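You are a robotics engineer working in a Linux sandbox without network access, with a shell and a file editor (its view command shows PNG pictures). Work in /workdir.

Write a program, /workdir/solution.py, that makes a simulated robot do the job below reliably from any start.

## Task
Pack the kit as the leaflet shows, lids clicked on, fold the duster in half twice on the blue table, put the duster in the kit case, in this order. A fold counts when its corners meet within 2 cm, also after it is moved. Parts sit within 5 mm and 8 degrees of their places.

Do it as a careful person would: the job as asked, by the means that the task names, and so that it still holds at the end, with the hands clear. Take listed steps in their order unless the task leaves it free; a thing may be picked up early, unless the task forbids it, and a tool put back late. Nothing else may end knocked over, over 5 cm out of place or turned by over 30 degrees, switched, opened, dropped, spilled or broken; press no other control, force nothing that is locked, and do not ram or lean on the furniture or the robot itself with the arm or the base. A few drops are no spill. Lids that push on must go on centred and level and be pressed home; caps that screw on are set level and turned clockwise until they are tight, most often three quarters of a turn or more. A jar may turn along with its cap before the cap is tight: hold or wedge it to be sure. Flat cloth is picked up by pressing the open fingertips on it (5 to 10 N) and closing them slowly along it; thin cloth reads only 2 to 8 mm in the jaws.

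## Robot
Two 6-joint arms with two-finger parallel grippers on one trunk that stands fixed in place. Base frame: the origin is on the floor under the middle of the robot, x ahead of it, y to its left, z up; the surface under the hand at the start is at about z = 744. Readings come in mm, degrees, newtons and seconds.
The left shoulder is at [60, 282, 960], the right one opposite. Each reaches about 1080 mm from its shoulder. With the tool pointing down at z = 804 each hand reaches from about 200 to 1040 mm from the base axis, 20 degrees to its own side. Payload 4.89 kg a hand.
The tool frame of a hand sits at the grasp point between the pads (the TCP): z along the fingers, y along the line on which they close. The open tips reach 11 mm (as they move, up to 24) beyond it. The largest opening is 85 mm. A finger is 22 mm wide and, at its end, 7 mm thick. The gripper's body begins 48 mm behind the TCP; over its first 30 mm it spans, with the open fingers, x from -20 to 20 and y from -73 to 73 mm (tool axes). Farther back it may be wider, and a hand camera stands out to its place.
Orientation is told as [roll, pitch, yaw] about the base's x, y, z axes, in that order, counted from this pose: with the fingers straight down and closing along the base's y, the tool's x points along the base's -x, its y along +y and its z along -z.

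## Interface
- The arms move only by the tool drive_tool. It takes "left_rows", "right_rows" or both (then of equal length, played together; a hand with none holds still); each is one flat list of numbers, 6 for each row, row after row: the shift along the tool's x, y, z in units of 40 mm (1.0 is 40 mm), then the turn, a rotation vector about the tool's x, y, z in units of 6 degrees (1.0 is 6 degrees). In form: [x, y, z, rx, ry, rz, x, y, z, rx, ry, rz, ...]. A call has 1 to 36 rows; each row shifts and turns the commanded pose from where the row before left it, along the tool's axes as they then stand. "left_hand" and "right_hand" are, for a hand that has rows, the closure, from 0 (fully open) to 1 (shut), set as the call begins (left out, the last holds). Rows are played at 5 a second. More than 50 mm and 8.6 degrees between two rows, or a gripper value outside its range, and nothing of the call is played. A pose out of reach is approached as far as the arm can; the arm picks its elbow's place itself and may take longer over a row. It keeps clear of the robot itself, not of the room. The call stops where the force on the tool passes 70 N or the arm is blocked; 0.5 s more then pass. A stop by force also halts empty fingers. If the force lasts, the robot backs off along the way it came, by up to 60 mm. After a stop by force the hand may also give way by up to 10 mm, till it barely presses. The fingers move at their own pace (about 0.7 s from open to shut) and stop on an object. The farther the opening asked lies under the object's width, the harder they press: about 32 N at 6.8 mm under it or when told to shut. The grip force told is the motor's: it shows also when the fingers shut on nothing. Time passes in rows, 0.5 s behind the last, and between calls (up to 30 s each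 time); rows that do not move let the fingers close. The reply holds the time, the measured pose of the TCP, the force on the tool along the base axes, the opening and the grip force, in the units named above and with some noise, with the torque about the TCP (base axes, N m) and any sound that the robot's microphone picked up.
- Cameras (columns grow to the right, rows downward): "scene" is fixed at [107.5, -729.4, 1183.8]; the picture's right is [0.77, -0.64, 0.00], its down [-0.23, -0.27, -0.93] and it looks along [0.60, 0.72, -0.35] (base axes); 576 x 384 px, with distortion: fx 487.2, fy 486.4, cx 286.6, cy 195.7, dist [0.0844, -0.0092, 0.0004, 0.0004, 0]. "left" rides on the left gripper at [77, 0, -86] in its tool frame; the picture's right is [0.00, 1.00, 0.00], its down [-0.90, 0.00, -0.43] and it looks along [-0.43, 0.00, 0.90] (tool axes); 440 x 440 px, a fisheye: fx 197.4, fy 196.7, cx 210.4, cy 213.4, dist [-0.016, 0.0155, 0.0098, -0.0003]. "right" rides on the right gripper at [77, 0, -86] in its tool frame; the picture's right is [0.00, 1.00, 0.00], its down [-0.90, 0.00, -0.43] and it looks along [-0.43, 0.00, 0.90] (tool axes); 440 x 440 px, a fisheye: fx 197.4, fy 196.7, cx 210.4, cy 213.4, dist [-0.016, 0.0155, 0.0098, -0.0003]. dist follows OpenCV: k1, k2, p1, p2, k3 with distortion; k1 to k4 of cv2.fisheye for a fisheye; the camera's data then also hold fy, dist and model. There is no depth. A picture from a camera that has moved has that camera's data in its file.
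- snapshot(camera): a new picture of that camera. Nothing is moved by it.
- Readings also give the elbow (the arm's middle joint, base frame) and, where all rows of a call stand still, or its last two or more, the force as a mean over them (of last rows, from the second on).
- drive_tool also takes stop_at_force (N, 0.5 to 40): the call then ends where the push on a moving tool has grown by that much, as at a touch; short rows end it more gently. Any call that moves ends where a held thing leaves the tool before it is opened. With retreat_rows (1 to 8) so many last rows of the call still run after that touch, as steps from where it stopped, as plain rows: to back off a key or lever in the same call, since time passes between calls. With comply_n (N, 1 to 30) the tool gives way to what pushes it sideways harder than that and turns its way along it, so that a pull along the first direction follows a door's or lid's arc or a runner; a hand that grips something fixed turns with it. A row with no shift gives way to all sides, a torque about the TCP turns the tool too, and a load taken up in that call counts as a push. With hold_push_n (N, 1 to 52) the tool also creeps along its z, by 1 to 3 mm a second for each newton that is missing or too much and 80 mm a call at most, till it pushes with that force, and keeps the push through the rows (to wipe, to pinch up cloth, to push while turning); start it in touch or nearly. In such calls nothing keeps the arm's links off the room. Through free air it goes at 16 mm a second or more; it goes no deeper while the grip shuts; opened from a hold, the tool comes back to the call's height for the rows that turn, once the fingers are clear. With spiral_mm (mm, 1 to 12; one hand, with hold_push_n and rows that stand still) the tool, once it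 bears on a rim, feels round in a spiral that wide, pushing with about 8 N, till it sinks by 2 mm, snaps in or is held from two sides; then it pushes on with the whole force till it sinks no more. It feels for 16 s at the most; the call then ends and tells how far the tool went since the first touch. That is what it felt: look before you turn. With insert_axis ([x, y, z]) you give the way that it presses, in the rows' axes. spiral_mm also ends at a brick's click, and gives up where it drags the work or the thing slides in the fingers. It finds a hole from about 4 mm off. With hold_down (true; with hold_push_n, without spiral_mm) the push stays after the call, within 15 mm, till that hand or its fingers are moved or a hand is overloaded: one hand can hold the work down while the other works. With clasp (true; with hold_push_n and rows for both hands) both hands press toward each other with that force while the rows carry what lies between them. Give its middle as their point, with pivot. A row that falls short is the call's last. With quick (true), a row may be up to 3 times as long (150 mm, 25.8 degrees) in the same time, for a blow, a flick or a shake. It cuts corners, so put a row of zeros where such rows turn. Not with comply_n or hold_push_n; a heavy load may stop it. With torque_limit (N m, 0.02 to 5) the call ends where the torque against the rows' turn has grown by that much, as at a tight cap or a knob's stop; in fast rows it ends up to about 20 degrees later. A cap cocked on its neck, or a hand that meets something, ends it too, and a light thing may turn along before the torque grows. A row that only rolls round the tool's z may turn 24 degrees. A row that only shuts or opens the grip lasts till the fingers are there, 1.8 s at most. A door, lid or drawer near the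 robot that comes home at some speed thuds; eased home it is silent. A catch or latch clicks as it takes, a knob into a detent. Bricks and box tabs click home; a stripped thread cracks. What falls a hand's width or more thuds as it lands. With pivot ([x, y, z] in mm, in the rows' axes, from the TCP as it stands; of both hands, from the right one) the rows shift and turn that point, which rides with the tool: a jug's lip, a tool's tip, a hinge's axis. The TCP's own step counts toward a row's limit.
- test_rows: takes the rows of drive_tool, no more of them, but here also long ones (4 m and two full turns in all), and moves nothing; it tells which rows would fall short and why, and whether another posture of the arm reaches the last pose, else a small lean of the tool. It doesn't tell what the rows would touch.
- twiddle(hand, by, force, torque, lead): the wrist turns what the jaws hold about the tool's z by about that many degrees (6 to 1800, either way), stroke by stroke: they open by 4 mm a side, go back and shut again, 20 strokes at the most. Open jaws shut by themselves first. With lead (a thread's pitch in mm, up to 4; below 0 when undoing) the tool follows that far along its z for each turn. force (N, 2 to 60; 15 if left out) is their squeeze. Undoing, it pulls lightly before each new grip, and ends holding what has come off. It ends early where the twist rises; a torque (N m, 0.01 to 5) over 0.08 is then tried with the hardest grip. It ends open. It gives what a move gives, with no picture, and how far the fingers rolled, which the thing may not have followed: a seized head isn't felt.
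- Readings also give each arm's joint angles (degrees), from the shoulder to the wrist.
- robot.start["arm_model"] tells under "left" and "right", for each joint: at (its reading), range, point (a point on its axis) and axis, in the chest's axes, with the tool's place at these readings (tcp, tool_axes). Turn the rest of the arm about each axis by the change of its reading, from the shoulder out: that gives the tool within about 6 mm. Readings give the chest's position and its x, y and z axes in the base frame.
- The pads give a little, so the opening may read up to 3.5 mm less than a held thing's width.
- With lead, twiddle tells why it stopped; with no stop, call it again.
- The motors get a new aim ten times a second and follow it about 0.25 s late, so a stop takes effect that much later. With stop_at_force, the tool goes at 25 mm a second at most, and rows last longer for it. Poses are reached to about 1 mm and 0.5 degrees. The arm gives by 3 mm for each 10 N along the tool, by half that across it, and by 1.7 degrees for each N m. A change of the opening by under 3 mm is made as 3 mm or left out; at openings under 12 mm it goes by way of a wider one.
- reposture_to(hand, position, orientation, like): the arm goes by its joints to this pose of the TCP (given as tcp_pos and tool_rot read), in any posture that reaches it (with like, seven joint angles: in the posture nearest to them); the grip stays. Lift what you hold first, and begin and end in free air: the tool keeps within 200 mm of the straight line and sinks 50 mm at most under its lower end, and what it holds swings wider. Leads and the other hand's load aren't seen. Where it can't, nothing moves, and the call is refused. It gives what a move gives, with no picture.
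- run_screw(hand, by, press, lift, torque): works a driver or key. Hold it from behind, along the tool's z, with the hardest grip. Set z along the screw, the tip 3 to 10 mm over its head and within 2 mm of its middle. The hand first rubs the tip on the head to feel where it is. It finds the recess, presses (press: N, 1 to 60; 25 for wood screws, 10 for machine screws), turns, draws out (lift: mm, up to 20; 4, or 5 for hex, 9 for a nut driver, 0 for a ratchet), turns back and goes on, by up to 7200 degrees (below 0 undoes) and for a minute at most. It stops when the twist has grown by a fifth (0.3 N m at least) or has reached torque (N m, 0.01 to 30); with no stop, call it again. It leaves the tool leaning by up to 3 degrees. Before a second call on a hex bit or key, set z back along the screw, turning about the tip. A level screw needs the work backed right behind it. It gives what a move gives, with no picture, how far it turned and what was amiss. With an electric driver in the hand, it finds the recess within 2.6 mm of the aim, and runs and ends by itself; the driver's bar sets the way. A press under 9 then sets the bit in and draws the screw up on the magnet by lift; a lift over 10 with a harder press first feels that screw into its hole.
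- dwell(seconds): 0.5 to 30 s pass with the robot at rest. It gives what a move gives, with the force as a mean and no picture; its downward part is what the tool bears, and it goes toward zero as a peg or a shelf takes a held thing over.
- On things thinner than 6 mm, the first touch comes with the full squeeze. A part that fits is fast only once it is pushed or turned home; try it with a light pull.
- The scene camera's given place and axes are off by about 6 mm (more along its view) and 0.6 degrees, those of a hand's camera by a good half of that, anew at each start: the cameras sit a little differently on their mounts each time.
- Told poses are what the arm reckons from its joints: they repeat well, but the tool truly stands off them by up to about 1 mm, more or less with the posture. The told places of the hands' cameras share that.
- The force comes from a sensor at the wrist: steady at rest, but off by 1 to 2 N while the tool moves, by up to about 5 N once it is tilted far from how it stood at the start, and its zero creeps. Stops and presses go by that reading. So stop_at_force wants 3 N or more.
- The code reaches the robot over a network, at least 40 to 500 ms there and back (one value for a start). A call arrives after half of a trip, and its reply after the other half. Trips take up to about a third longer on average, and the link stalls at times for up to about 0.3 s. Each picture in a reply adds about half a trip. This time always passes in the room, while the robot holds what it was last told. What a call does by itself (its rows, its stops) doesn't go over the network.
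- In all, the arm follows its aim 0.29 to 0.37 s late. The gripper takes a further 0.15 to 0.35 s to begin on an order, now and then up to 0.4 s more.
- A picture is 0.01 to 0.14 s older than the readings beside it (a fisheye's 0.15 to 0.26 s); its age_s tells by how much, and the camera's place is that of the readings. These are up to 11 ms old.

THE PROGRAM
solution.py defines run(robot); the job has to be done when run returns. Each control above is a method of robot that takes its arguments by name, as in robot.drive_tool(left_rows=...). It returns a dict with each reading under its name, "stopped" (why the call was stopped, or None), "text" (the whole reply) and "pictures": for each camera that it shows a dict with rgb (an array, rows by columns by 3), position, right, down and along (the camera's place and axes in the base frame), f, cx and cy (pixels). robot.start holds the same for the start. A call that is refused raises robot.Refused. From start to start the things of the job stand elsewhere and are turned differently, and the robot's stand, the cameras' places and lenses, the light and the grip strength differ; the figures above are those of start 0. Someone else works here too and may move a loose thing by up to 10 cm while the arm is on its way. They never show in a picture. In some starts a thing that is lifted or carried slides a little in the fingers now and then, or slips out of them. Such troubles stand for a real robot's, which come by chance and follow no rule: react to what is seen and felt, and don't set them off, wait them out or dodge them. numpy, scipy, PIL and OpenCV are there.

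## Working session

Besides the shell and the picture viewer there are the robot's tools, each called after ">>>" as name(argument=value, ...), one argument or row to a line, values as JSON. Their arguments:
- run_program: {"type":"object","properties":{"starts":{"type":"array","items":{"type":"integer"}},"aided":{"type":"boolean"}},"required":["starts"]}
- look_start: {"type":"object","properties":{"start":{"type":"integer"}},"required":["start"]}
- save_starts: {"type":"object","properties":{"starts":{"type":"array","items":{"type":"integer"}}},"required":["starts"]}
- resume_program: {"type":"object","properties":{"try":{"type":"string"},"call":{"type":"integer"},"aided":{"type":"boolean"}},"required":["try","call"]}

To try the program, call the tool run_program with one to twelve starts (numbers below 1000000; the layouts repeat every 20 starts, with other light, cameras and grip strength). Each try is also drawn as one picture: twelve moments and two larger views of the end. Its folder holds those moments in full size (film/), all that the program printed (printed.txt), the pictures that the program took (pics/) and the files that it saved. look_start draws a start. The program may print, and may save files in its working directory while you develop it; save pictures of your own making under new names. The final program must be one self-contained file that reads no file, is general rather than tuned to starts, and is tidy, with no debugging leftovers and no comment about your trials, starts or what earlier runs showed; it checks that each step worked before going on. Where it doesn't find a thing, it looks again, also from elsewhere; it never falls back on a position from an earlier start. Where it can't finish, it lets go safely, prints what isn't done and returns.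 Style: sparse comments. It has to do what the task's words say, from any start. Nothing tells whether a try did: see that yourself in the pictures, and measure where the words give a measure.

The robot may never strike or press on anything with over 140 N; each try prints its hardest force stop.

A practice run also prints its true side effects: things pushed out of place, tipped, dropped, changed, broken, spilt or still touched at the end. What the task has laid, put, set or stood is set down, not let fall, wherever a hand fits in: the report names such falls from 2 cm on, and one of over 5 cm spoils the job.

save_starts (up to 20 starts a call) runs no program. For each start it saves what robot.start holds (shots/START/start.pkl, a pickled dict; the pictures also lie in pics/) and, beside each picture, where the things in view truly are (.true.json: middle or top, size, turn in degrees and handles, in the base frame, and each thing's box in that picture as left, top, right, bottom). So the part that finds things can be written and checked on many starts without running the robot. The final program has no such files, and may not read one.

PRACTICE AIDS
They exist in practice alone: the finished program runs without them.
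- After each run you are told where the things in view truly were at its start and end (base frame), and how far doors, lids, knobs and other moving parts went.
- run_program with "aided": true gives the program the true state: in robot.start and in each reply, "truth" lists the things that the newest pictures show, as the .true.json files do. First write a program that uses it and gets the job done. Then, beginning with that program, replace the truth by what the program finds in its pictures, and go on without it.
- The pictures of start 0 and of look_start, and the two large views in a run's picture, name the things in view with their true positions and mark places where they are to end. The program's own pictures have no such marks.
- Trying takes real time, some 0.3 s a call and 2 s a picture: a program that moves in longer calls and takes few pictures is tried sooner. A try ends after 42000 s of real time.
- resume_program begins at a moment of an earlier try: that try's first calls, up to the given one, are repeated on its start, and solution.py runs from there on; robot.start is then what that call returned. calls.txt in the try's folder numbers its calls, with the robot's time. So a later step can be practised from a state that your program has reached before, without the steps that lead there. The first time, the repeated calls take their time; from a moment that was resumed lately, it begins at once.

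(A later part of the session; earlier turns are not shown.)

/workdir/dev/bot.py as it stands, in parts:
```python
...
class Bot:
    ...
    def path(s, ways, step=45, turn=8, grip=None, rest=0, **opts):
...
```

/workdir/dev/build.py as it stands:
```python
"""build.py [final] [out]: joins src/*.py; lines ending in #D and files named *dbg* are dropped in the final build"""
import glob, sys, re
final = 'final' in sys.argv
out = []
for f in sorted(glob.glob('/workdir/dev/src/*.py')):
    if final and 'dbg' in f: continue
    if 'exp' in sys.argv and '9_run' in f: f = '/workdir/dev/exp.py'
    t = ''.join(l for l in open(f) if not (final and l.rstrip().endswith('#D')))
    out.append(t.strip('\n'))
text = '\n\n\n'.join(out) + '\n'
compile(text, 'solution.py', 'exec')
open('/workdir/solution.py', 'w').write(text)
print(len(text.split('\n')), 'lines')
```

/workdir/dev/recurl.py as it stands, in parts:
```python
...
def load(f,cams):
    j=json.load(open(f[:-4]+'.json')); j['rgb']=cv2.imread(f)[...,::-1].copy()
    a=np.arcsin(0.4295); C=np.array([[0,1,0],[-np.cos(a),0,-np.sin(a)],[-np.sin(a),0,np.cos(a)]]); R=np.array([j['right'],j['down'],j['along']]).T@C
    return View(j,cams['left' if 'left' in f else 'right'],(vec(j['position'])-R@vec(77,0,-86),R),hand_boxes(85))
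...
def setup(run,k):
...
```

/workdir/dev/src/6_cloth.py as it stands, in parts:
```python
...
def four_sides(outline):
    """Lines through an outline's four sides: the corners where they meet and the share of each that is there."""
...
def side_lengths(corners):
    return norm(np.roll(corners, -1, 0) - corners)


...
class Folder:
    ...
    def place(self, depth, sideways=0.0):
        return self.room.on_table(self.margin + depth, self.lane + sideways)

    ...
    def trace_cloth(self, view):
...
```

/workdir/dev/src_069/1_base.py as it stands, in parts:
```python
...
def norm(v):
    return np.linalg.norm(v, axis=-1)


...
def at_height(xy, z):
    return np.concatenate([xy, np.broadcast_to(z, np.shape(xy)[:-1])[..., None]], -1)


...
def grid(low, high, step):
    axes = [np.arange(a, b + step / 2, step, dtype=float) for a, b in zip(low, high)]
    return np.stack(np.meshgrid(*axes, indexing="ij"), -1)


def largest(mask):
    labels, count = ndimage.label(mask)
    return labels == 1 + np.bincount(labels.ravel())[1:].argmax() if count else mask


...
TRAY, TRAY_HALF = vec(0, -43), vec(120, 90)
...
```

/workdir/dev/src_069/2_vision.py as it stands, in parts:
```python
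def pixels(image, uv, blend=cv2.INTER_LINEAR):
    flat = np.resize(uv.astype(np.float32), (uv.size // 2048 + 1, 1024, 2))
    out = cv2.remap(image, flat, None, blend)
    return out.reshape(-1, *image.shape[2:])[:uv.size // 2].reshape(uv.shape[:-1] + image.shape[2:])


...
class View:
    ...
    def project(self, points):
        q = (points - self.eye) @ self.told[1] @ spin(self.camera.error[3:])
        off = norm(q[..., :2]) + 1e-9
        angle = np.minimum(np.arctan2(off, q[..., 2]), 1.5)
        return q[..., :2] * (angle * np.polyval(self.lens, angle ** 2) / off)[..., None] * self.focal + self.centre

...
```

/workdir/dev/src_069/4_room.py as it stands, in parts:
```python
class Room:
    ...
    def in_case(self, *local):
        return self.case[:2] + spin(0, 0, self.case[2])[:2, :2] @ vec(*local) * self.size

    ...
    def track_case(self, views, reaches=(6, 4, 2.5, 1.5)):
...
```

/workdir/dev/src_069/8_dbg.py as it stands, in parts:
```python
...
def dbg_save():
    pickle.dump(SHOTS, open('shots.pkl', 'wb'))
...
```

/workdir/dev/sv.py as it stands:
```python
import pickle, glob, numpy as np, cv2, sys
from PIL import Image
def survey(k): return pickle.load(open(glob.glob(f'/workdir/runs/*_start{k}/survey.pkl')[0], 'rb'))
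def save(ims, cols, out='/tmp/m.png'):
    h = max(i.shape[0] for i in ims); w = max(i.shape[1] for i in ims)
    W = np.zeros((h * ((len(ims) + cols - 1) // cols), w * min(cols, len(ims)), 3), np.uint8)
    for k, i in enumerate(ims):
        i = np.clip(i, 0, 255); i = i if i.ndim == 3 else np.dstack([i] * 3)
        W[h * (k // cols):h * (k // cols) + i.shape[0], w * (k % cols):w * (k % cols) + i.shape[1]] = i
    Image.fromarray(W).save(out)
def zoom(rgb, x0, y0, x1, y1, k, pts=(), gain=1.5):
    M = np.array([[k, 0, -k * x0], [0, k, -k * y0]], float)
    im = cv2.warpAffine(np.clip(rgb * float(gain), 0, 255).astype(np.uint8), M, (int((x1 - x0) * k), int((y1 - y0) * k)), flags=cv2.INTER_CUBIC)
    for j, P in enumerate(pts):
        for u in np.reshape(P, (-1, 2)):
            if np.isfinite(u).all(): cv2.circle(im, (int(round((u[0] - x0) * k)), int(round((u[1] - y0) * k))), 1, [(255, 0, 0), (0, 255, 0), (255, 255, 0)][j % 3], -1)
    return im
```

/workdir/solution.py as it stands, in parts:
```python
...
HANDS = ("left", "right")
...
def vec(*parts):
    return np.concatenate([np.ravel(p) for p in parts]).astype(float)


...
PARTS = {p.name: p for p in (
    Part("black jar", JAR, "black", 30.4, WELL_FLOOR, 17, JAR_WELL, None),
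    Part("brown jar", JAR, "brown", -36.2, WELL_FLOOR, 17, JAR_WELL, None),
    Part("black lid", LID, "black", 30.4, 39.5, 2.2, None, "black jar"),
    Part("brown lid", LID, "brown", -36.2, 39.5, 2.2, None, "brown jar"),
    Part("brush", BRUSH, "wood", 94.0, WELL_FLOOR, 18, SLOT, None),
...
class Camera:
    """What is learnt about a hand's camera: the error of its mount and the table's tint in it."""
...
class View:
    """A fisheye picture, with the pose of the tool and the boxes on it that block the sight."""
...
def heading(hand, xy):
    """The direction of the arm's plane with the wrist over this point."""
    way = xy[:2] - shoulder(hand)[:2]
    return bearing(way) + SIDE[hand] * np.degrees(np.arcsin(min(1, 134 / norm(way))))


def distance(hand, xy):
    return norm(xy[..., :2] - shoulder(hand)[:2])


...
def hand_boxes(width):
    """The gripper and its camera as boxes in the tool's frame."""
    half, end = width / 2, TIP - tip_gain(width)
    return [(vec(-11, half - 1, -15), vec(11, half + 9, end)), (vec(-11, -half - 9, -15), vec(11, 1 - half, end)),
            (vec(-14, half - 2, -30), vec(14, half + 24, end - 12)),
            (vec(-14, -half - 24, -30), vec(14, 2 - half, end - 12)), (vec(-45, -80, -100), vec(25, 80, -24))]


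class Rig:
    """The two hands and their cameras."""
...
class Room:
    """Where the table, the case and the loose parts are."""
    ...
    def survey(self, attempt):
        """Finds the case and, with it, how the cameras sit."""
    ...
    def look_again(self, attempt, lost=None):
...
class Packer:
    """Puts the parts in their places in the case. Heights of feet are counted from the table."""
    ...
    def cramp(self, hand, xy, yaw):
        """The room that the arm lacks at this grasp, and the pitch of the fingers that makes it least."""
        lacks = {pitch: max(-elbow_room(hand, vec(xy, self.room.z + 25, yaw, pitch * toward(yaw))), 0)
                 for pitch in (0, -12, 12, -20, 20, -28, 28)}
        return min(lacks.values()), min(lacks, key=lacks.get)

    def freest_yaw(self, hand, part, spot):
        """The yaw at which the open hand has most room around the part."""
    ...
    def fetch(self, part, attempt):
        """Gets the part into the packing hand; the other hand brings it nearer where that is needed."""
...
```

```bash
cd /workdir; cat > dev/exp.py <<'EOF'
def room_from_pics(folder, packed, again):
    import glob, json
    files = [f for f in sorted(glob.glob(folder + '/pics/*.png')) if 'scene' not in f]
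    class Fake(Rig):
        def __init__(s): s.cameras = {h: Camera() for h in HANDS}
        def travel(s, *a, **k): pass
        def move(s, *a, **k): pass
        def pose(s, h): return np.zeros(6)
        def view(s, hand, picture=None):
            f = files.pop(0); assert hand in f, f
            j = json.load(open(f[:-4] + '.json')); j['rgb'] = cv2.imread(f)[..., ::-1].copy()
            a = np.arcsin(0.4295); C = np.array([[0, 1, 0], [-np.cos(a), 0, -np.sin(a)], [-np.sin(a), 0, np.cos(a)]])
            R = np.array([j['right'], j['down'], j['along']]).T @ C
            return View(j, s.cameras[hand], (vec(j['position']) - R @ vec(77, 0, -86), R), hand_boxes(85))
    rig = Fake(); room = Room(rig, [rig.view(h) for h in HANDS]); room.survey(0); room.packed = list(PARTS)[:packed]
    dbg('SPOTS', room.spots)
    files[:] = [f for f in files if int(f.split('/')[-1][:3]) >= again]
    room.look_again(1, PARTS['brush']); dbg('SPOTS', room.spots)
    return room


def run(robot):
    robot = Spy(robot)
    try:
        T = dict(TRUTH); TRUTH.clear(); room = room_from_pics('/workdir/runs/075_start281', 4, 108); TRUTH.update(T)
        rig = Rig(robot); rig.cameras = room.rig.cameras; room.rig = rig
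        packer = Packer(room)
        try:
            packer.fetch(PARTS['brush'], 0)
        except Trouble as t:
            dbg('TROUBLE', t); dbg(rig.now['text'])
    finally:
        dbg_save()
EOF
python3 dev/build.py exp; mkdir -p /tmp/o; cd /tmp/o; rm -f log.txt; cat > /tmp/o/t.py <<'EOF'
import sys; sys.path[:0]=['/workdir']
from solution import *
room = room_from_pics('/workdir/runs/075_start281', 4, 108)
pickle.dump({k:v for k,v in room.__dict__.items() if k!='rig'}, open('/tmp/o/room281.pkl','wb'))
p = Packer(room); part = PARTS['brush']; spot = room.spots['brush']
print(spot, [distance(h, spot.xy) for h in HANDS], room.z, room.size)
for h in HANDS:
    yaw = p.freest_yaw(h, part, spot); print(h, yaw, heading(h, spot.xy), p.cramp(h, spot.xy, yaw))
EOF
python3 t.py; cat log.txt | grep SPOTS
```

```text
1857 lines
Spot(xy=array([300.47, 463.65]), yaw=20, tilt=0, floor=np.float64(0.0)) [np.float64(244.3973184028322), np.float64(915.7809069413188)] 742.654029517783 1.1392942809540834
left 110.0 43.53693892143994 (np.float64(26.88886278057501), 28)
right 110.0 66.36270408852295 (0, 0)
SPOTS {'black jar': Spot(xy=array([581.06,  37.03]), yaw=0, tilt=0, floor=0.0), 'brown jar': Spot(xy=array([420.09, 228.91]), yaw=0, tilt=0, floor=0.0), 'black lid': Spot(xy=array([430.9 , -18.02]), yaw=0, tilt=0, floor=0.0), 'brown lid': Spot(xy=array([310.59, -20.59]), yaw=0, tilt=0, floor=0.0), 'brush': Spot(xy=array([377.39, 441.5 ]), yaw=20, tilt=0, floor=0.0), 'bottle': Spot(xy=array([278.91, 341.62]), yaw=0, tilt=0, floor=0.0), 'cap': Spot(xy=array([407.3 , 551.06]), yaw=0, tilt=0, floor=0.0)}
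SPOTS {'brush': Spot(xy=array([300.47, 463.65]), yaw=20, tilt=0, floor=np.float64(0.0)), 'bottle': Spot(xy=array([279.23, 347.61]), yaw=0, tilt=0, floor=0.0), 'cap': Spot(xy=array([407.3 , 551.06]), yaw=0, tilt=0, floor=0.0)}
```

>>> resume_program(
  try="075_start281",
  call=94,
  aided=true,
)

```text
start 281: the program ran to its end; ended at 231 s after 10 calls; force stops 0; side effects: kit brush is still touched; picture: runs/076_start281/film.png
truly, at the start (base frame, mm): kit case middle [504.0, -304.0, 755.0], turned -7.0 degrees; cleaner bottle middle [279.0, 344.0, 792.0], turned -115.0 degrees; suede brush middle [378.0, 441.0, 760.0], turned 18.0 degrees; brown cream jar middle [420.0, 230.0, 764.0], turned 57.0 degrees; black cream jar middle [583.0, 37.0, 764.0], turned -106.0 degrees; bottle cap middle [407.0, 552.0, 755.0], turned -115.0 degrees; brown jar lid middle [310.0, -22.0, 749.0], turned 93.0 degrees; black jar lid middle [431.0, -18.0, 749.0], turned 61.0 degrees; duster middle [544.0, 387.0, 764.0], its own corners [[471.0, 454.0, 746.0], [528.0, 376.0, 743.0], [500.0, 349.0, 780.0], [600.0, 489.0, 743.0]], 28% lying open; blue table top [592.0, 63.0, 743.0], turned -93.0 degrees; kit case top [499.0, -352.0, 747.0], turned -7.0 degrees; kit leaflet middle [813.0, -101.0, 869.0], turned -89.0 degrees
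truly, at the end (base frame, mm): kit case middle [505.0, -305.0, 755.0], turned -7.0 degrees; cleaner bottle middle [279.0, 344.0, 792.0], turned -115.0 degrees; suede brush middle [395.0, 380.0, 780.0], turned -45.0 degrees; brown cream jar middle [478.0, -196.0, 774.0], turned 1.0 degrees; black cream jar middle [552.0, -207.0, 774.0], turned -131.0 degrees; bottle cap middle [407.0, 552.0, 755.0], turned -115.0 degrees; brown jar lid middle [478.0, -196.0, 793.0], turned 45.0 degrees; black jar lid middle [552.0, -207.0, 793.0], turned 20.0 degrees; duster middle [544.0, 387.0, 764.0], its own corners [[471.0, 454.0, 746.0], [528.0, 376.0, 743.0], [500.0, 349.0, 780.0], [600.0, 489.0, 743.0]], 28% lying open; blue table top [592.0, 63.0, 743.0], turned -93.0 degrees; kit case top [499.0, -353.0, 747.0], turned -7.0 degrees
```

```bash
cd /workdir; grep -v SPOTS runs/076_start281/log.txt | tail -45 | cut -c1-420
```

```text
calibrate [ 503.99 -304.82  352.88  113.8   742.8    -0.08   -1.34   -6.26   -0.1     0.22   -0.16   -3.09    0.42    3.43   -0.15    0.07   -0.07] 0.94
calibrate [ 503.95 -304.34  352.87  113.93  742.65   -0.22   -1.34   -6.26   -0.1     0.28   -0.18   -3.3     0.4     3.54   -0.17    0.19   -0.05] 0.94
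track [0.   0.   0.07] 0.96
track [ 1.53 -0.77 -0.96] 0.84
    212.8 r [429.6, -640.4, 1077.6] [0.1, -0.2, -0.1] F[0.0, 0.1, 0.8] w84.7
    217.6 left_hand=0.39 l [283.7, 508.6, 905.9] [-0.2, -28.0, 110.0] F[-0.4, 0.2, 0.2] w52.4
  #0 left
PICK left brush [-0.3   0.19] 0.92 0.67
FACE brush 0 0
    220.0 l [303.8, 451.3, 809.3] [0.2, -27.8, 108.3] F[-1.1, 0.8, 0.2] w52.4
  #1 left
PICK left brush [-3.48  0.16] 0.69 0.87
    222.3 stop_at_f=6.00 l [304.6, 451.0, 783.5] [-0.2, -28.1, 108.5] F[-0.8, 0.1, 0.0] w52.4
    223.7 left_hand=0.75 l [304.6, 451.0, 783.5] [-0.2, -28.1, 108.4] F[-0.2, 0.2, 0.4] w31.7
    227.1 l [387.5, 373.0, 804.0] [-0.8, -25.3, 45.3] F[-1.5, 1.0, 0.1] w31.7 left hand out of reach, approached as far as the arm can: row 12 (row 12: the arm would meet the robot's body;
    230.6 stop_at_f=4.00 l [387.4, 373.2, 803.9] [-0.8, -25.3, 44.9] F[-1.2, 0.9, -0.2] w31.7
TROUBLE a hand did not get where it was sent
time: 230.6
left_tcp_pos: [387.4, 373.2, 803.9]
left_tool_rot: [-0.8, -25.3, 44.9]
left_force: [-1.2, 0.9, -0.2]
left_ft_torque: [-0.15, -0.14, -0.1]
left_gripper_width: 31.7
left_finger_force: 23.1
left_joint angles: [-3.8, 12.1, 0.0, 159.0, 191.2, 105.7, 38.0]
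left_elbow: [149.1, 418.8, 1375.9]
right_tcp_pos: [429.7, -640.0, 1077.8]
right_tool_rot: [0.0, -0.2, -0.1]
right_force: [0.6, 0.4, 0.6]
right_ft_torque: [-0.06, 0.08, -0.01]
right_gripper_width: 84.7
right_finger_force: 0.0
right_joint angles: [-49.0, -10.8, 0.0, 109.3, 98.6, 89.8, -48.9]
right_elbow: [13.0, -354.9, 1377.0]
left joints allow a turn about the tool's z of: [210.0, 0.0]
chest position: [-0.0, 0.1, 960.0]
chest axes: [[1.0, 0.0, 0.0], [0.0, 1.0, 0.0], [0.0, 0.0, 1.0]]
```

```bash
cd /workdir; cat dev/recurl.py dev/relief.py dev/ed.py; ls runs/075_start289/pics | grep -c png; tail -3 runs/075_start289/calls.txt
```

```text
"""recurl.py RUN K.. : curls at the last flat stage of final-build runs; caches rooms"""
import glob,cv2,json,sys,pickle,os,numpy as np
sys.path.insert(0,'/workdir/dev'); from final_073 import *
np.set_printoptions(precision=1,suppress=True,linewidth=200)
def load(f,cams):
    j=json.load(open(f[:-4]+'.json')); j['rgb']=cv2.imread(f)[...,::-1].copy()
    a=np.arcsin(0.4295); C=np.array([[0,1,0],[-np.cos(a),0,-np.sin(a)],[-np.sin(a),0,np.cos(a)]]); R=np.array([j['right'],j['down'],j['along']]).T@C
    return View(j,cams['left' if 'left' in f else 'right'],(vec(j['position'])-R@vec(77,0,-86),R),hand_boxes(85))
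class Fake(Rig):
    def __init__(s,files): s.cameras={h:Camera() for h in HANDS}; s.files=files
    def travel(s,*a,**k): pass
    def move(s,*a,**k): pass
    def pose(s,h): return np.zeros(6)
    def view(s,hand,picture=None):
        f=s.files.pop(0); assert hand in f,f; return load(f,s.cameras)
def setup(run,k):
    d='/workdir/runs/%03d_start%d'%(run,k)
    fs=[f for f in sorted(glob.glob(d+'/pics/*.png'),key=lambda f:(int(f.split('/')[-1].split('_')[0]),f)) if 'scene' not in f]
    c='/tmp/room_%d_%d.pkl'%(run,k); rig=Fake(list(fs))
    if os.path.exists(c):
        room=Room.__new__(Room); st,rig.cameras=pickle.load(open(c,'rb')); room.__dict__.update(st); room.rig=rig
    else:
        room=Room(rig,[rig.view(h) for h in HANDS]); room.survey(0); room.packed=list(PARTS)
        pickle.dump(({a:b for a,b in room.__dict__.items() if a!='rig'},rig.cameras),open(c,'wb'))
    return Folder(room),fs
if __name__=='__main__':
  for k in map(int,sys.argv[2:]):
    f,fs=setup(int(sys.argv[1]),k); i=max(n for n,p in enumerate(fs) if 'left' in p); f.middle=f.place(190)
    sheet,_=f.trace_cloth(load(fs[i-1],f.rig.cameras)); f.middle=sheet.middle; corners=f.shape(sheet,0)
    if corners is None: print(k,'?'); continue
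    f.rig.files=fs[i:i+2]; short,raised=f.curls(corners); o=np.argsort(wrap(bearing(corners-f.middle)-bearing(f.room.inward),180))
    got=[]; f.fold=lambda poses,*a: got.append(f.skew(poses)); f.fold_once(corners,np.maximum(short,raised))
    ok=[int(f.skew(g)) for g in (f.two_hand_grip(*(l+14*unit(l[::-1]-l))) for l in (middle_line(corners,s)[::r] for s in (0,1) for r in (1,-1))) if g]
    print(k,'FL NL NR FR short',short[o],'raised',raised[o],'top-gap',cdist(corners,sheet.outline).min(1)[o],'turn %.0f'%got[0],'feasible',ok,flush=True)
"""relief.py RUN K:z .. : contrast-stretched top views of the last stages of a final-build run"""
import glob,cv2,numpy as np,json,sys
sys.path.insert(0,'/workdir/dev'); from final_073 import *
rows=[]
for a in sys.argv[2:]:
    k,z=map(int,a.split(':'))
    fs=sorted(glob.glob('/workdir/runs/%03d_start%d/pics/*.png'%(int(sys.argv[1]),k)),key=lambda f:int(f.split('/')[-1].split('_')[0])); ims=[]
    for f,h in ((fs[-9],180),(fs[-6],170),(fs[-4],115),(fs[-1],115)):
        j=json.load(open(f[:-4]+'.json')); j['rgb']=cv2.imread(f)[...,::-1]
        v=View(j,Camera(),None,[]); a=vec(j['along'])-0.15*vec(j['down']); c=(v.eye+a*(z-v.eye[2])/a[2])[:2]
        for half in (260,h):
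            G=at_height(grid(c-half,c+half,half/160)[::-1,::-1],z+4); im=pixels(v.rgb,v.project(G)); g=im[...,:2].mean(-1); M=largest(im[...,2]<0.55*g); c=G[M][:,:2].mean(0)
        o=np.clip(150+(g/np.median(g[M])-1)*600,0,255)
        im=np.where(M[...,None],o[...,None],(120,60,40)).astype(np.uint8).copy(); cv2.putText(im,'%d/%s'%(k,f.split('/')[-1][:4]),(4,16),0,.5,(255,255,255),1); ims.append(im[:320,:320])
    rows.append(np.hstack(ims))
cv2.imwrite('/tmp/m.png',np.vstack(rows))
import glob
def sub(n,*pairs):
    f=glob.glob('/workdir/dev/src/%s*.py'%n)[0]; t=open(f).read()
    for a,b in pairs:
        assert a in t,(f,a); t=t.replace(a,b)
    open(f,'w').write(t)
def cut(n,a,b,new):
    f=glob.glob('/workdir/dev/src/%s*.py'%n)[0]; t=open(f).read(); i=t.index(a); j=t.index(b,i) if b else len(t)
    open(f,'w').write(t[:i]+new+t[j:])
69
844 2143.2 s snapshot
845 2147.1 s drive_tool
846 2149.7 s drive_tool
```

```bash
cd /workdir; python3 dev/recurl.py 75 282 283 284 285 286 287 288 289 290 291 292 2>&1 | tail -40
```

```text
282 FL NL NR FR short [2.3 3.4 4.6 2.9] raised [ 1.2  7.3  2.5 -1.5] top-gap [2.7 2.4 4.9 4.1] turn -1 feasible [0, 89, -90]
283 FL NL NR FR short [-2.9  2.2  3.1  4.7] raised [-6.6 -1.1 -0.1 23.1] top-gap [3.  3.3 4.7 0.3] turn 1 feasible [1, 91, -88]
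284 FL NL NR FR short [6.5 4.1 2.3 5.7] raised [ 0.9  4.4  8.9 -0.6] top-gap [6.4 3.5 1.2 7.2] turn 91 feasible [0, 90]
285 FL NL NR FR short [2.2 7.  3.6 1.9] raised [0.1 3.8 1.  0.8] top-gap [3.1 6.8 3.6 2.5] turn -0 feasible [0, 89, -90]
286 FL NL NR FR short [1.6 4.7 2.9 4.5] raised [-2.5  1.4 -0.3 -0.3] top-gap [3.9 5.  4.6 4.1] turn 1 feasible [1, 91, -88]
287 FL NL NR FR short [5.  4.7 2.3 3.4] raised [-0.5  2.1  2.5  0.2] top-gap [5.7 4.7 2.3 3.8] turn 0 feasible [0, 90, -89]
288 FL NL NR FR short [4.9 3.5 2.3 2.3] raised [-0.2  0.9  4.1 -1.4] top-gap [5.1 4.  2.5 2.9] turn -0 feasible [0, 89, -90]
289 FL NL NR FR short [2.2 5.5 2.7 2.1] raised [-2.8  1.7  6.7  6.5] top-gap [4.3 6.6 3.2 1.9] turn -1 feasible [-1, -91]
290 FL NL NR FR short [6.9 2.1 2.2 3.7] raised [2.9 8.4 2.  2.7] top-gap [7.3 2.3 3.3 3.1] turn 1 feasible [0, 90, -89]
291 FL NL NR FR short [5.7 3.  3.7 4.7] raised [ 7.2 -0.6  1.2  2.1] top-gap [6.6 3.9 4.5 4.9] turn -0 feasible [0, 89, -90]
292 FL NL NR FR short [3.4 2.9 2.7 3.9] raised [ 1.2  3.7  3.6 -2.8] top-gap [3.2 3.2 2.8 5.2] turn 3 feasible [2, 92]
```

```bash
cd /workdir; python3 dev/relief.py 75 289:732; cp /tmp/m.png /tmp/m289.png; ls runs/075_start289/pics | grep png | sort -n | tr '\n' ' '
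```

```text
000_left.png 000_right.png 000_scene.png 002_left.png 003_right.png 006_left.png 007_right.png 009_left.png 010_right.png 014_right.png 017_right.png 019_right.png 022_right.png 024_right.png 029_right.png 041_right.png 044_right.png 049_right.png 061_right.png 063_right.png 069_right.png 081_right.png 084_right.png 090_right.png 103_left.png 105_left.png 117_right.png 119_right.png 124_right.png 135_left.png 137_left.png 148_right.png 151_right.png 155_right.png 165_right.png 168_right.png 172_right.png 183_left.png 205_right.png 233_right.png 262_right.png 283_right.png 312_right.png 341_right.png 371_right.png 398_right.png 427_right.png 455_right.png 484_right.png 511_right.png 539_right.png 566_right.png 594_right.png 621_right.png 649_right.png 676_right.png 704_right.png 732_right.png 759_right.png 786_right.png 813_right.png 815_left.png 816_right.png 837_right.png 876_right.png 878_right.png 888_right.png 909_right.png 911_right.png 
```

View /tmp/m289.png

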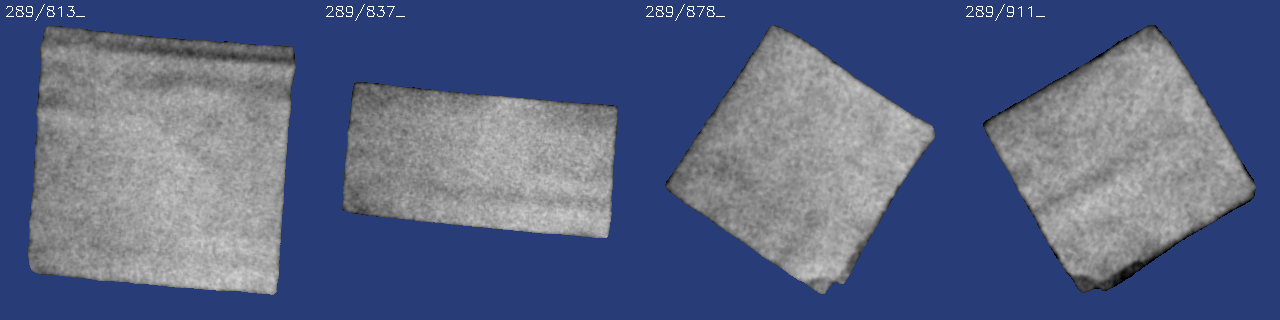

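```bash
cd /workdir; cat > dev/story.py <<'EOF'
"""story.py RUN K FIRST : top views of all cloth pictures of a final-build run from picture FIRST on"""
import sys; sys.path.insert(0,'/workdir/dev'); from recurl import *
f,fs=setup(int(sys.argv[1]),int(sys.argv[2])); ims=[]
for p in fs:
    n=int(p.split('/')[-1].split('_')[0])
    if n<int(sys.argv[3]): continue
    v=load(p,f.rig.cameras); c=f.place(190); G=at_height(grid(c-250,c+250,2.5)[::-1,::-1],f.room.z+2); im=pixels(v.rgb,v.project(G)); g=im[...,:2].mean(-1); M=largest(im[...,2]<0.55*g)
    o=np.clip(150+(g/np.median(g[M])-1)*400,0,255); im=np.where(M[...,None],o[...,None],im[...,::-1]*0.6).astype(np.uint8).copy()
    f.middle=c; sheet,_=f.trace_cloth(v)
    if sheet:
        cs,sh=four_sides(sheet.outline); print(n,int(sheet.area),side_lengths(cs),sh,norm(cs[:2]-cs[2:]))
    cv2.putText(im,str(n),(4,16),0,.5,(255,255,255),1); ims.append(im[:200,:200])
ims+=[0*ims[0]]*(-len(ims)%7); cv2.imwrite('/tmp/m.png',np.vstack([np.hstack(ims[i:i+7]) for i in range(0,len(ims),7)]))
print('margin',f.margin,'lane',f.lane,f.room.front)
EOF
python3 dev/story.py 75 289 183
```

```text
183 26015 [157.  173.6 181.6 184.4] [0.4 0.5 0.4 0.4] [243.3 248.7]
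205 38953 [160.8 342.7 136.1 349. ] [0.3 0.5 0.3 0.1] [363.4 388.4]
233 43658 [174.9 348.3 206.1 309.1] [0.2 0.7 0.2 0.1] [356.2 400.2]
262 50035 [251.9 192.6 241.2 248.1] [0.9 0.7 0.1 0.3] [315.9 342.3]
283 31365 [175.5 258.8 153.7 256.9] [0.4 0.8 0.2 0.3] [283.7 326.2]
312 72401 [285.1 237.8 288.4 264. ] [0.8 1.  1.  1. ] [381.9 379.7]
341 74681 [250.6 292.2 261.8 291.2] [0.9 1.  1.  0.8] [388.3 388.2]
371 77760 [293.  265.5 296.1 263.2] [1. 1. 1. 1.] [393.8 397.8]
398 70359 [212.8 289.1 264.6 302.7] [0.9 1.  1.  0.3] [364.1 393.9]
427 77572 [293.3 263.2 297.1 263.1] [1. 1. 1. 1.] [394.8 396. ]
455 77995 [265.4 295.3 266.2 292.4] [1. 1. 1. 1.] [396.7 395.7]
484 77789 [295.9 262.9 295.4 264. ] [1. 1. 1. 1.] [396.9 395.1]
511 78027 [266.9 296.2 262.5 294.9] [1. 1. 1. 1.] [396.5 397. ]
539 78219 [296.6 265.9 295.3 263.3] [1. 1. 1. 1.] [398.3 395.7]
566 78158 [266.9 293.9 264.1 296.2] [1. 1. 1. 1.] [396.8 397. ]
594 77845 [295.1 263.2 295.6 264.4] [1. 1. 1. 1.] [397.6 394.4]
621 78251 [267.4 295.  264.8 294.8] [1. 1. 1. 1.] [396.9 397.5]
649 78160 [295.4 264.5 295.7 265. ] [1. 1. 1. 1.] [398.7 394.9]
676 63055 [199.8 299.9 224.7 295.3] [1. 1. 1. 1.] [356.9 373.5]
704 70351 [241.1 294.3 235.1 295.3] [1. 1. 1. 1.] [376.4 381.5]
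732 64744 [256.6 264.8 292.3 216.2] [0.7 1.  0.5 0.5] [358.8 368.4]
759 84902 [279.4 296.3 294.4 295.3] [1.  0.9 1.  1. ] [416.5 407.4]
786 82143 [271.7 293.9 284.9 286.5] [1.  1.  1.  0.6] [396.  407.9]
813 85989 [290.5 297.3 291.5 294.3] [1. 1. 1. 1.] [418.6 411.3]
815 88028 [293.  300.5 296.  295.5] [0.8 1.  1.  1. ] [420.9 417. ]
816 87366 [292.1 301.  293.6 296.6] [1. 1. 1. 1.] [422.4 414.3]
837 44309 [148.6 297.8 147.6 301.5] [1. 1. 1. 1.] [336.4 332.1]
878 22855 [151.9 147.8 152.5 154.2] [1. 1. 1. 1.] [217.2 211.5]
888 22859 [150.4 149.1 152.5 154. ] [1. 1. 1. 1.] [216.8 211.6]
margin 50.0 lane 154.82262741853498 [ 522.2 -136.1]
```

View /tmp/m.png

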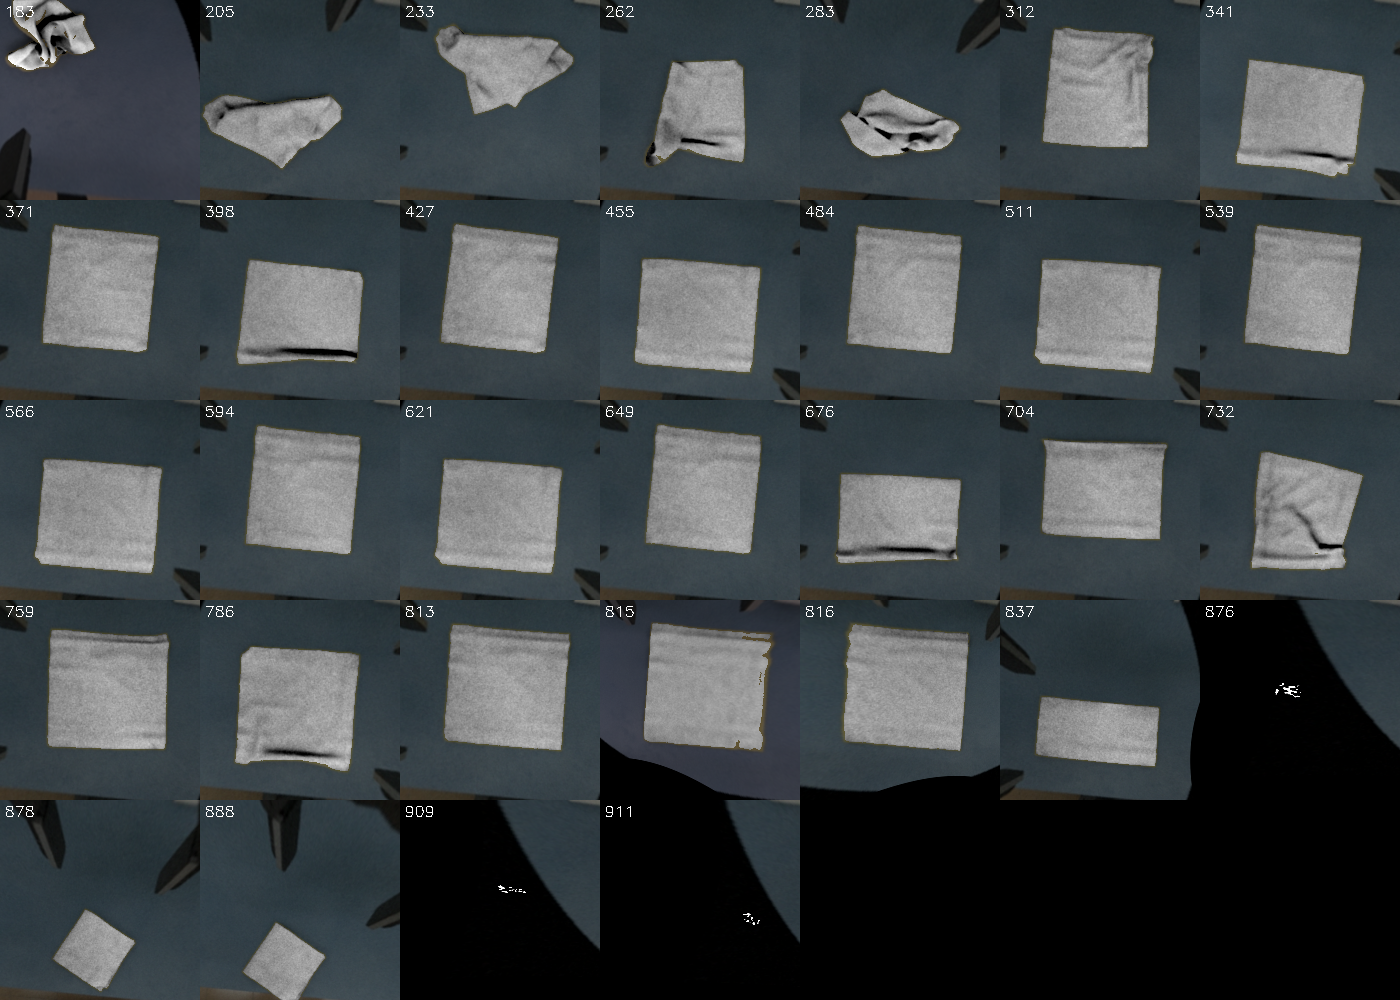

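```bash
cd /workdir; cat dev/res074.py | head -40; cat > dev/notch.py <<'EOF'
"""notch.py RUN.. : features of the last fold-1, fold-2, overhang and tray outlines of final-build runs"""
import sys; sys.path.insert(0,'/workdir/dev'); from recurl import *
out={}
for run in map(int,sys.argv[1:]):
  for d in sorted(glob.glob('/workdir/runs/%03d_start*'%run)):
    k=int(d.split('start')[-1])
    if 'Done:' not in open(d+'/printed.txt').read(): continue
    f,fs=setup(run,k); i=max(n for n,p in enumerate(fs) if 'left' in p); r={}
    for name,p,mid in (('flat',fs[i-1],f.place(190)),('one',fs[i+2],f.place(120)),('two',fs[-4],f.place(100)),('over',fs[-3],f.place(80)),('tray',fs[-1],None)):
        v=load(p,f.rig.cameras)
        if mid is None: f.room.track_case([load(fs[-2],f.rig.cameras)]); mid=f.room.in_case(TRAY)
        f.middle=mid; s,_=f.trace_cloth(v); r[name]=s and s.outline
    out[run,k]=r
pickle.dump(out,open('/workdir/dev/outl_%s.pkl'%sys.argv[1],'wb'))
EOF
(python3 dev/notch.py 69 73 > /tmp/n1.log 2>&1 &) ; python3 dev/notch.py 74 75; cat /tmp/n1.log; ls dev/*.pkl
```

```text
import numpy as np
from scipy.spatial.distance import pdist
R={261:((516,-347),747,[[580,-426,748],[571,-433,752],[570,-431,754],[576,-418,755]]),
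262:((757,-409),737,[[676,-354,738],[682,-347,743],[684,-345,743],[684,-347,747]]),
263:((680,-337),745,[[607,-272,757],[620,-280,757],[601,-280,746],[605,-276,756]]),
264:((783,-170),744,[[689,-133,749],[694,-130,748],[696,-134,752],[693,-139,746]]),
265:((772,-324),737,[[702,-257,750],[713,-265,752],[697,-264,742],[701,-258,748]]),
266:((727,-457),745,[[770,-543,749],[772,-545,752],[777,-538,757],[768,-543,745]]),
267:((698,-383),734,[[615,-332,735],[617,-326,740],[619,-324,743],[624,-326,750]]),
268:((852,-439),738,[[783,-368,742],[789,-366,744],[787,-373,746],[780,-371,740]]),
269:((715,-597),735,[[811,-609,740],[797,-613,739],[806,-623,747],[805,-619,754]]),
274:((749,-424),740,[[834,-468,741],[832,-472,749],[832,-473,751],[825,-469,761]]),
279:((799,-343),736,[[751,-262,750],[747,-261,737],[750,-257,740],[757,-256,740]]),
280:((662,-289),748,[[752,-254,752],[754,-252,753],[740,-241,754],[752,-253,749]])}
for k,(m,z,C) in R.items():
    C=np.array(C,float); o=np.median(C[:,:2],0); u=(o-m)/np.linalg.norm(o-m); L=np.c_[(C[:,:2]-o)@u,(C[:,:2]-o)@[-u[1],u[0]],C[:,2]-z]
    print(k,'3D %.1f'%pdist(C).max(),'2D %.1f'%pdist(C[:,:2]).max(),L[np.argsort(L[:,2])].round().astype(int).tolist())
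dev/cal24.pkl
dev/fx.pkl
dev/outl_74.pkl
dev/startpics.pkl
```

```bash
cd /workdir; sleep 45; cat /tmp/n1.log; ls dev/*.pkl; cat > /tmp/o/n2.py <<'EOF'
import sys; sys.path.insert(0,'/workdir/dev'); from final_075 import *; import pickle
np.set_printoptions(precision=1,suppress=True,linewidth=220)
O={}
for n in (69,74): O.update(pickle.load(open('/workdir/dev/outl_%d.pkl'%n,'rb')))
T={261:16,262:14,263:22,264:11,265:19,266:16,267:18,268:12,269:19,274:22,279:16,280:18,289:22}
for (run,k),r in O.items():
    try:
        L=side_lengths(four_sides(r['flat'])[0]); s='%d T%3s flat ptp %4.1f'%(k,T.get(k,''),np.ptp(L)); L=L.mean()
        for name,folds in (('one',1),('two',2),('tray',2)):
            o=r[name]; c,_=four_sides(o); w=L*vec(1,1,3-folds,3-folds)/2
            ex=np.sort(cv2.minAreaRect(o.astype(np.float32))[1])-w[1:3]; er=np.sort(side_lengths(c))-w
            hull=cv2.convexHull(o.astype(np.float32)); dent=np.array([cv2.pointPolygonTest(hull,p,True) for p in o]); near=cdist(c,o).min(0)<25
            s+=' | %s ex %4.1f ptp %4.1f gap %4.1f dent %3.1f'%(name,ex.sum(),np.ptp(er)+3.5,cdist(c,o).min(1).max(),dent[near].max())
        print(s)
    except Exception as e: print(k,e)
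EOF
python3 /tmp/o/n2.py
```

```text
dev/cal24.pkl
dev/fx.pkl
dev/outl_69.pkl
dev/outl_74.pkl
dev/startpics.pkl
237 T    flat ptp 10.7 | one ex 18.2 ptp 11.6 gap  7.1 dent 2.6 | two ex 12.5 ptp 14.2 gap  5.0 dent 0.7 | tray ex  8.9 ptp  8.7 gap  4.9 dent 1.7
239 T    flat ptp  3.0 | one ex  7.5 ptp  7.0 gap  3.1 dent 1.9 | two ex 12.0 ptp  9.7 gap  5.3 dent 1.1 | tray ex  7.6 ptp  7.2 gap  4.8 dent 1.2
240 T    flat ptp  3.3 | one ex  9.0 ptp  7.7 gap  4.4 dent 2.0 | two ex 12.5 ptp  8.3 gap  3.3 dent 1.2 | tray ex  7.1 ptp  7.8 gap  4.0 dent 1.5
241 T    flat ptp  6.0 | one ex 13.4 ptp 12.1 gap  4.0 dent 1.4 | two ex 10.5 ptp  8.1 gap  3.1 dent 1.1 | tray ex 12.8 ptp 12.0 gap 15.7 dent 6.4
242 T    flat ptp  6.1 | one ex 10.0 ptp  9.8 gap  6.1 dent 1.3 | two ex 13.0 ptp 11.7 gap  5.0 dent 1.0 | tray ex 10.9 ptp  9.8 gap  5.3 dent 1.5
243 T    flat ptp  7.2 | one ex 10.2 ptp  9.7 gap  3.3 dent 1.6 | two ex  8.4 ptp 10.2 gap  3.6 dent 1.7 | tray ex  6.9 ptp  9.6 gap  5.9 dent 1.8
244 T    flat ptp  2.5 | one ex 14.0 ptp 10.3 gap  4.5 dent 2.0 | two ex 13.8 ptp  9.0 gap  7.3 dent 1.3 | tray ex 11.0 ptp  6.0 gap  6.2 dent 1.3
245 T    flat ptp  5.5 | one ex 10.0 ptp 10.4 gap  4.9 dent 1.0 | two ex  8.8 ptp  8.4 gap  5.0 dent 2.2 | tray ex  8.0 ptp  6.4 gap  6.4 dent 1.3
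246 T    flat ptp  6.5 | one ex  9.4 ptp  8.8 gap  4.6 dent 2.2 | two ex  7.4 ptp  7.4 gap  3.6 dent 1.3 | tray ex  4.0 ptp  9.0 gap  4.7 dent 1.1
247 T    flat ptp  6.2 | one ex 10.7 ptp  7.6 gap  5.7 dent 1.7 | two ex 14.2 ptp  9.8 gap  7.5 dent 2.4 | tray ex  7.5 ptp  5.9 gap  5.2 dent 1.2
248 T    flat ptp  7.0 | one ex 12.0 ptp 10.3 gap  6.3 dent 1.3 | two ex 10.4 ptp  8.8 gap  3.9 dent 2.2 | tray ex  6.9 ptp  7.0 gap  4.6 dent 1.3
249 T    flat ptp  8.2 | one ex 14.4 ptp 10.3 gap  5.2 dent 2.3 | two ex 10.2 ptp  9.8 gap  6.6 dent 2.0 | tray ex  6.5 ptp  5.6 gap  5.3 dent 1.4
250 T    flat ptp  8.4 | one ex 11.4 ptp  9.8 gap  5.0 dent 1.3 | two ex 10.4 ptp  6.8 gap  3.1 dent 1.6 | tray ex 10.3 ptp 11.1 gap  5.0 dent 2.2
251 T    flat ptp  9.1 | one ex 16.8 ptp 11.2 gap  7.5 dent 1.3 | two ex 10.3 ptp  7.9 gap  4.2 dent 1.1 | tray ex  9.7 ptp  8.2 gap  5.1 dent 1.2
252 T    flat ptp  4.4 | one ex 12.2 ptp  9.9 gap  4.5 dent 1.3 | two ex 12.3 ptp  9.8 gap  4.8 dent 2.2 | tray ex  9.9 ptp  7.6 gap  6.8 dent 0.6
253 T    flat ptp  4.3 | one ex  8.8 ptp  8.2 gap  4.9 dent 1.1 | two ex 12.8 ptp 10.1 gap  8.7 dent 1.4 | tray ex 10.5 ptp  8.7 gap  6.6 dent 0.8
254 T    flat ptp  5.5 | one ex 16.2 ptp 13.1 gap  6.7 dent 1.5 | two ex 13.6 ptp 12.5 gap  6.0 dent 1.8 | tray ex 11.7 ptp 10.1 gap  6.1 dent 1.0
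255 T    flat ptp  2.4 | one ex  9.5 ptp  7.5 gap  4.4 dent 1.2 | two ex 10.8 ptp  8.1 gap  4.6 dent 1.0 | tray ex  5.8 ptp  6.2 gap  5.1 dent 0.9
256 T    flat ptp  8.7 | one ex 13.9 ptp 11.2 gap  5.3 dent 2.0 | two ex 11.9 ptp  8.8 gap  4.1 dent 1.6 | tray ex  9.5 ptp  9.4 gap  5.8 dent 1.6
257 T    flat ptp  2.1 | one ex 12.3 ptp  9.0 gap  3.3 dent 1.3 | two ex 12.5 ptp 11.5 gap  4.7 dent 2.3 | tray ex 10.8 ptp  6.9 gap  5.9 dent 1.6
258 T    flat ptp  9.1 | one ex 10.9 ptp  9.4 gap  4.4 dent 1.5 | two ex 14.8 ptp 15.6 gap  9.0 dent 1.4 | tray ex 16.0 ptp 14.2 gap 13.4 dent 2.8
259 T    flat ptp  8.7 | one ex  7.4 ptp  8.0 gap  3.9 dent 1.2 | two ex 14.9 ptp 10.8 gap  6.4 dent 1.4 | tray ex 12.3 ptp 10.4 gap  8.2 dent 1.6
260 T    flat ptp  2.0 | one ex  7.7 ptp  8.7 gap  3.4 dent 1.4 | two ex 11.5 ptp  9.2 gap  4.2 dent 1.3 | tray ex  9.5 ptp  8.5 gap  4.7 dent 2.2
261 T 16 flat ptp  4.2 | one ex 11.0 ptp  9.5 gap  4.9 dent 1.7 | two ex 12.4 ptp  9.7 gap  5.9 dent 1.3 | tray ex  9.6 ptp  7.1 gap  6.3 dent 2.4
262 T 14 flat ptp  3.5 | one ex 11.7 ptp  8.3 gap  4.6 dent 1.4 | two ex 13.9 ptp 10.3 gap  7.3 dent 1.8 | tray ex 11.1 ptp  7.9 gap  7.6 dent 1.0
263 T 22 flat ptp  8.0 | one ex 10.4 ptp  9.2 gap  5.2 dent 1.3 | two ex 10.7 ptp  8.6 gap  3.2 dent 1.3 | tray ex 10.7 ptp  8.9 gap  6.4 dent 1.6
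264 T 11 flat ptp  5.2 | one ex  9.5 ptp  9.8 gap  5.9 dent 1.5 | two ex 13.6 ptp 13.1 gap  6.9 dent 2.2 | tray ex  9.9 ptp 11.7 gap  5.5 dent 1.4
265 T 19 flat ptp  5.3 | one ex 14.8 ptp  9.5 gap  5.2 dent 1.2 | two ex 13.7 ptp 10.0 gap  5.2 dent 1.2 | tray ex  9.7 ptp  6.7 gap  5.2 dent 1.1
266 T 16 flat ptp  4.1 | one ex 14.5 ptp 12.5 gap  9.9 dent 1.5 | two ex  7.5 ptp  7.2 gap  4.9 dent 1.3 | tray ex  6.5 ptp  6.9 gap  4.8 dent 1.3
267 T 18 flat ptp  5.7 | one ex 11.9 ptp 11.7 gap  4.7 dent 1.2 | two ex 11.3 ptp  8.6 gap  4.5 dent 0.8 | tray ex  8.0 ptp  8.3 gap  4.5 dent 1.4
268 T 12 flat ptp  2.2 | one ex 10.8 ptp 11.6 gap  6.9 dent 1.4 | two ex 12.6 ptp 12.3 gap  7.5 dent 2.9 | tray ex  8.0 ptp  7.8 gap  6.3 dent 1.5
269 T 19 flat ptp  4.8 | one ex 15.1 ptp 10.9 gap  2.9 dent 1.4 | two ex 15.3 ptp 12.0 gap  8.3 dent 2.3 | tray ex 16.4 ptp 11.0 gap  7.9 dent 1.2
274 T 22 flat ptp  6.5 | one ex 11.5 ptp 10.3 gap  4.0 dent 1.8 | two ex  9.9 ptp  7.2 gap  2.9 dent 1.2 | tray ex  7.8 ptp  7.3 gap  5.0 dent 1.3
279 T 16 flat ptp  3.8 | one ex 12.8 ptp 13.2 gap  4.2 dent 1.5 | two ex 13.9 ptp 10.2 gap  4.6 dent 1.9 | tray ex 10.9 ptp 10.3 gap  6.5 dent 2.4
280 T 18 flat ptp  6.3 | one ex  9.9 ptp  7.0 gap  4.6 dent 1.3 | two ex 14.5 ptp 10.0 gap  8.7 dent 1.9 | tray ex 10.4 ptp 10.9 gap  9.7 dent 1.8
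282 T    flat ptp  8.3 | one ex 12.1 ptp 11.4 gap  5.2 dent 1.1 | two ex 13.4 ptp 13.3 gap  5.1 dent 2.1 | tray ex 11.2 ptp  9.2 gap  4.2 dent 2.3
283 T    flat ptp  6.5 | one ex 12.3 ptp  9.9 gap  4.4 dent 1.7 | two ex 10.2 ptp  7.7 gap  2.9 dent 0.7 | tray ex 12.0 ptp 12.1 gap  4.2 dent 1.1
284 T    flat ptp  4.2 | one ex 12.1 ptp  8.5 gap  6.1 dent 1.3 | two ex 10.7 ptp  6.0 gap  4.4 dent 2.8 | tray ex  8.9 ptp 10.2 gap  4.7 dent 0.9
285 T    flat ptp  7.3 | one ex 12.2 ptp 10.5 gap  5.0 dent 0.9 | two ex 10.2 ptp  9.4 gap  3.8 dent 1.2 | tray ex  8.0 ptp  5.6 gap  5.5 dent 1.6
286 T    flat ptp  3.3 | one ex 11.0 ptp  9.7 gap  5.5 dent 1.0 | two ex  8.7 ptp  7.7 gap  4.5 dent 1.3 | tray ex  6.5 ptp  6.8 gap  4.4 dent 1.7
287 T    flat ptp  6.2 | one ex  8.5 ptp  6.7 gap  4.7 dent 2.0 | two ex 13.9 ptp  9.4 gap  8.6 dent 2.0 | tray ex 15.0 ptp 11.6 gap 10.2 dent 1.1
288 T    flat ptp  6.1 | one ex 10.2 ptp  8.1 gap  3.8 dent 1.2 | two ex 11.2 ptp  8.8 gap  6.3 dent 1.4 | tray ex  7.0 ptp  6.1 gap  7.9 dent 1.2
289 T 22 flat ptp  6.9 | one ex 14.3 ptp 11.3 gap  4.7 dent 1.1 | two ex 15.7 ptp  9.3 gap  8.3 dent 3.0 | tray ex 13.6 ptp  9.1 gap  8.6 dent 1.9
290 T    flat ptp  2.6 | one ex 14.4 ptp 13.9 gap  4.7 dent 1.9 | two ex 11.2 ptp  7.3 gap  2.1 dent 2.7 | tray ex  8.9 ptp  7.9 gap  4.8 dent 1.2
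291 T    flat ptp  4.7 | one ex 13.7 ptp 11.7 gap  5.0 dent 1.4 | two ex  9.8 ptp  9.7 gap  4.4 dent 1.4 | tray ex  5.6 ptp  5.4 gap  4.4 dent 1.4
292 T    flat ptp  3.7 | one ex 10.4 ptp  9.4 gap  3.8 dent 1.7 | two ex 10.4 ptp  6.6 gap  4.3 dent 1.2 | tray ex  8.2 ptp  8.6 gap  6.0 dent 1.1
```

```bash
cd /workdir; cat dev/shp.py; cat dev/off.py; ls /tmp/*.pkl | grep -v room_ | head
```

```text
"""shp.py FOLDS RUN.. : outline features against the true corner gaps"""
import glob,re,sys
F=sys.argv[1]; rows=[]
for d in sorted(sum([glob.glob('/workdir/runs/%03d_*'%int(r)) for r in sys.argv[2:]],[])):
    L=open(d+'/log.txt').read().split('\n'); plan=None
    for i,l in enumerate(L):
        if l.startswith('PLAN'): plan=l.split()[1]
        if l.startswith('TROUBLE'): plan=None
        if l.startswith('SHAPE '+F[0]):
            s=L[i-1]; dd=sorted(int(x) for x in re.findall(r'\d\d:(\d+)',s))
            n=[[round(float(x),1) for x in g.split()] for g in re.findall(r'\[([^\[\]]*?)\]',l)]; ln=float(l.split()[-1]); W=[ln/2,ln/2,ln*(3-int(F[0]))/2,ln*(3-int(F[0]))/2]
            if dd and plan==('stow' if F=='2s' else 'fold'): rows.append((dd[1] if F=='1' else dd[-1],d[14:].replace('_start','/')+'/'+s.split()[1],'area %.1f'%(100*int(s.split()[3])/W[0]/W[2]-100),'sides',[round(x-w) for x,w in zip(sorted(n[0]),W)],'miss',round(max(n[2])),'ex',[round(x-w) for x,w in zip(n[3],W[1:3])]))
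            plan=None
for r in sorted(rows): print(*[str(x).replace(', ',',') for x in r])
"""offline access to runs/X/shots.pkl"""
import sys, glob, pickle, os, time; sys.path[:0]=['/workdir','/workdir/dev']
import solution as S_
from solution import *
from sv import save, zoom
S_.dbg=lambda *a: None
def loud(): S_.dbg=lambda *a: print('  ',*a)
def shots(run,k): return pickle.load(open(f'/workdir/runs/{run:03d}_start{k}/shots.pkl','rb'))
def starts(run): return sorted(int(d.split('start')[-1]) for d in glob.glob(f'/workdir/runs/{run:03d}_start*'))
def room_at(SH,i):
    st=next((s['room'] for s in SH[i::-1] if 'room' in s),None) or next(s['room'] for s in SH if 'room' in s)
    rig=Rig.__new__(Rig); rig.cameras={h:Camera() for h in HANDS}; room=Room.__new__(Room); room.rig=rig; room.packer='right'
    for h in HANDS: rig.cameras[h].error=st['errors'][h].copy(); rig.cameras[h].tint=st['tints'][h]
    room.__dict__.update(st); return room
def view_of(room,s,**k):
    room.rig.now=s['now']; return room.rig.view(s['hand'],s['pic'],**k)
```

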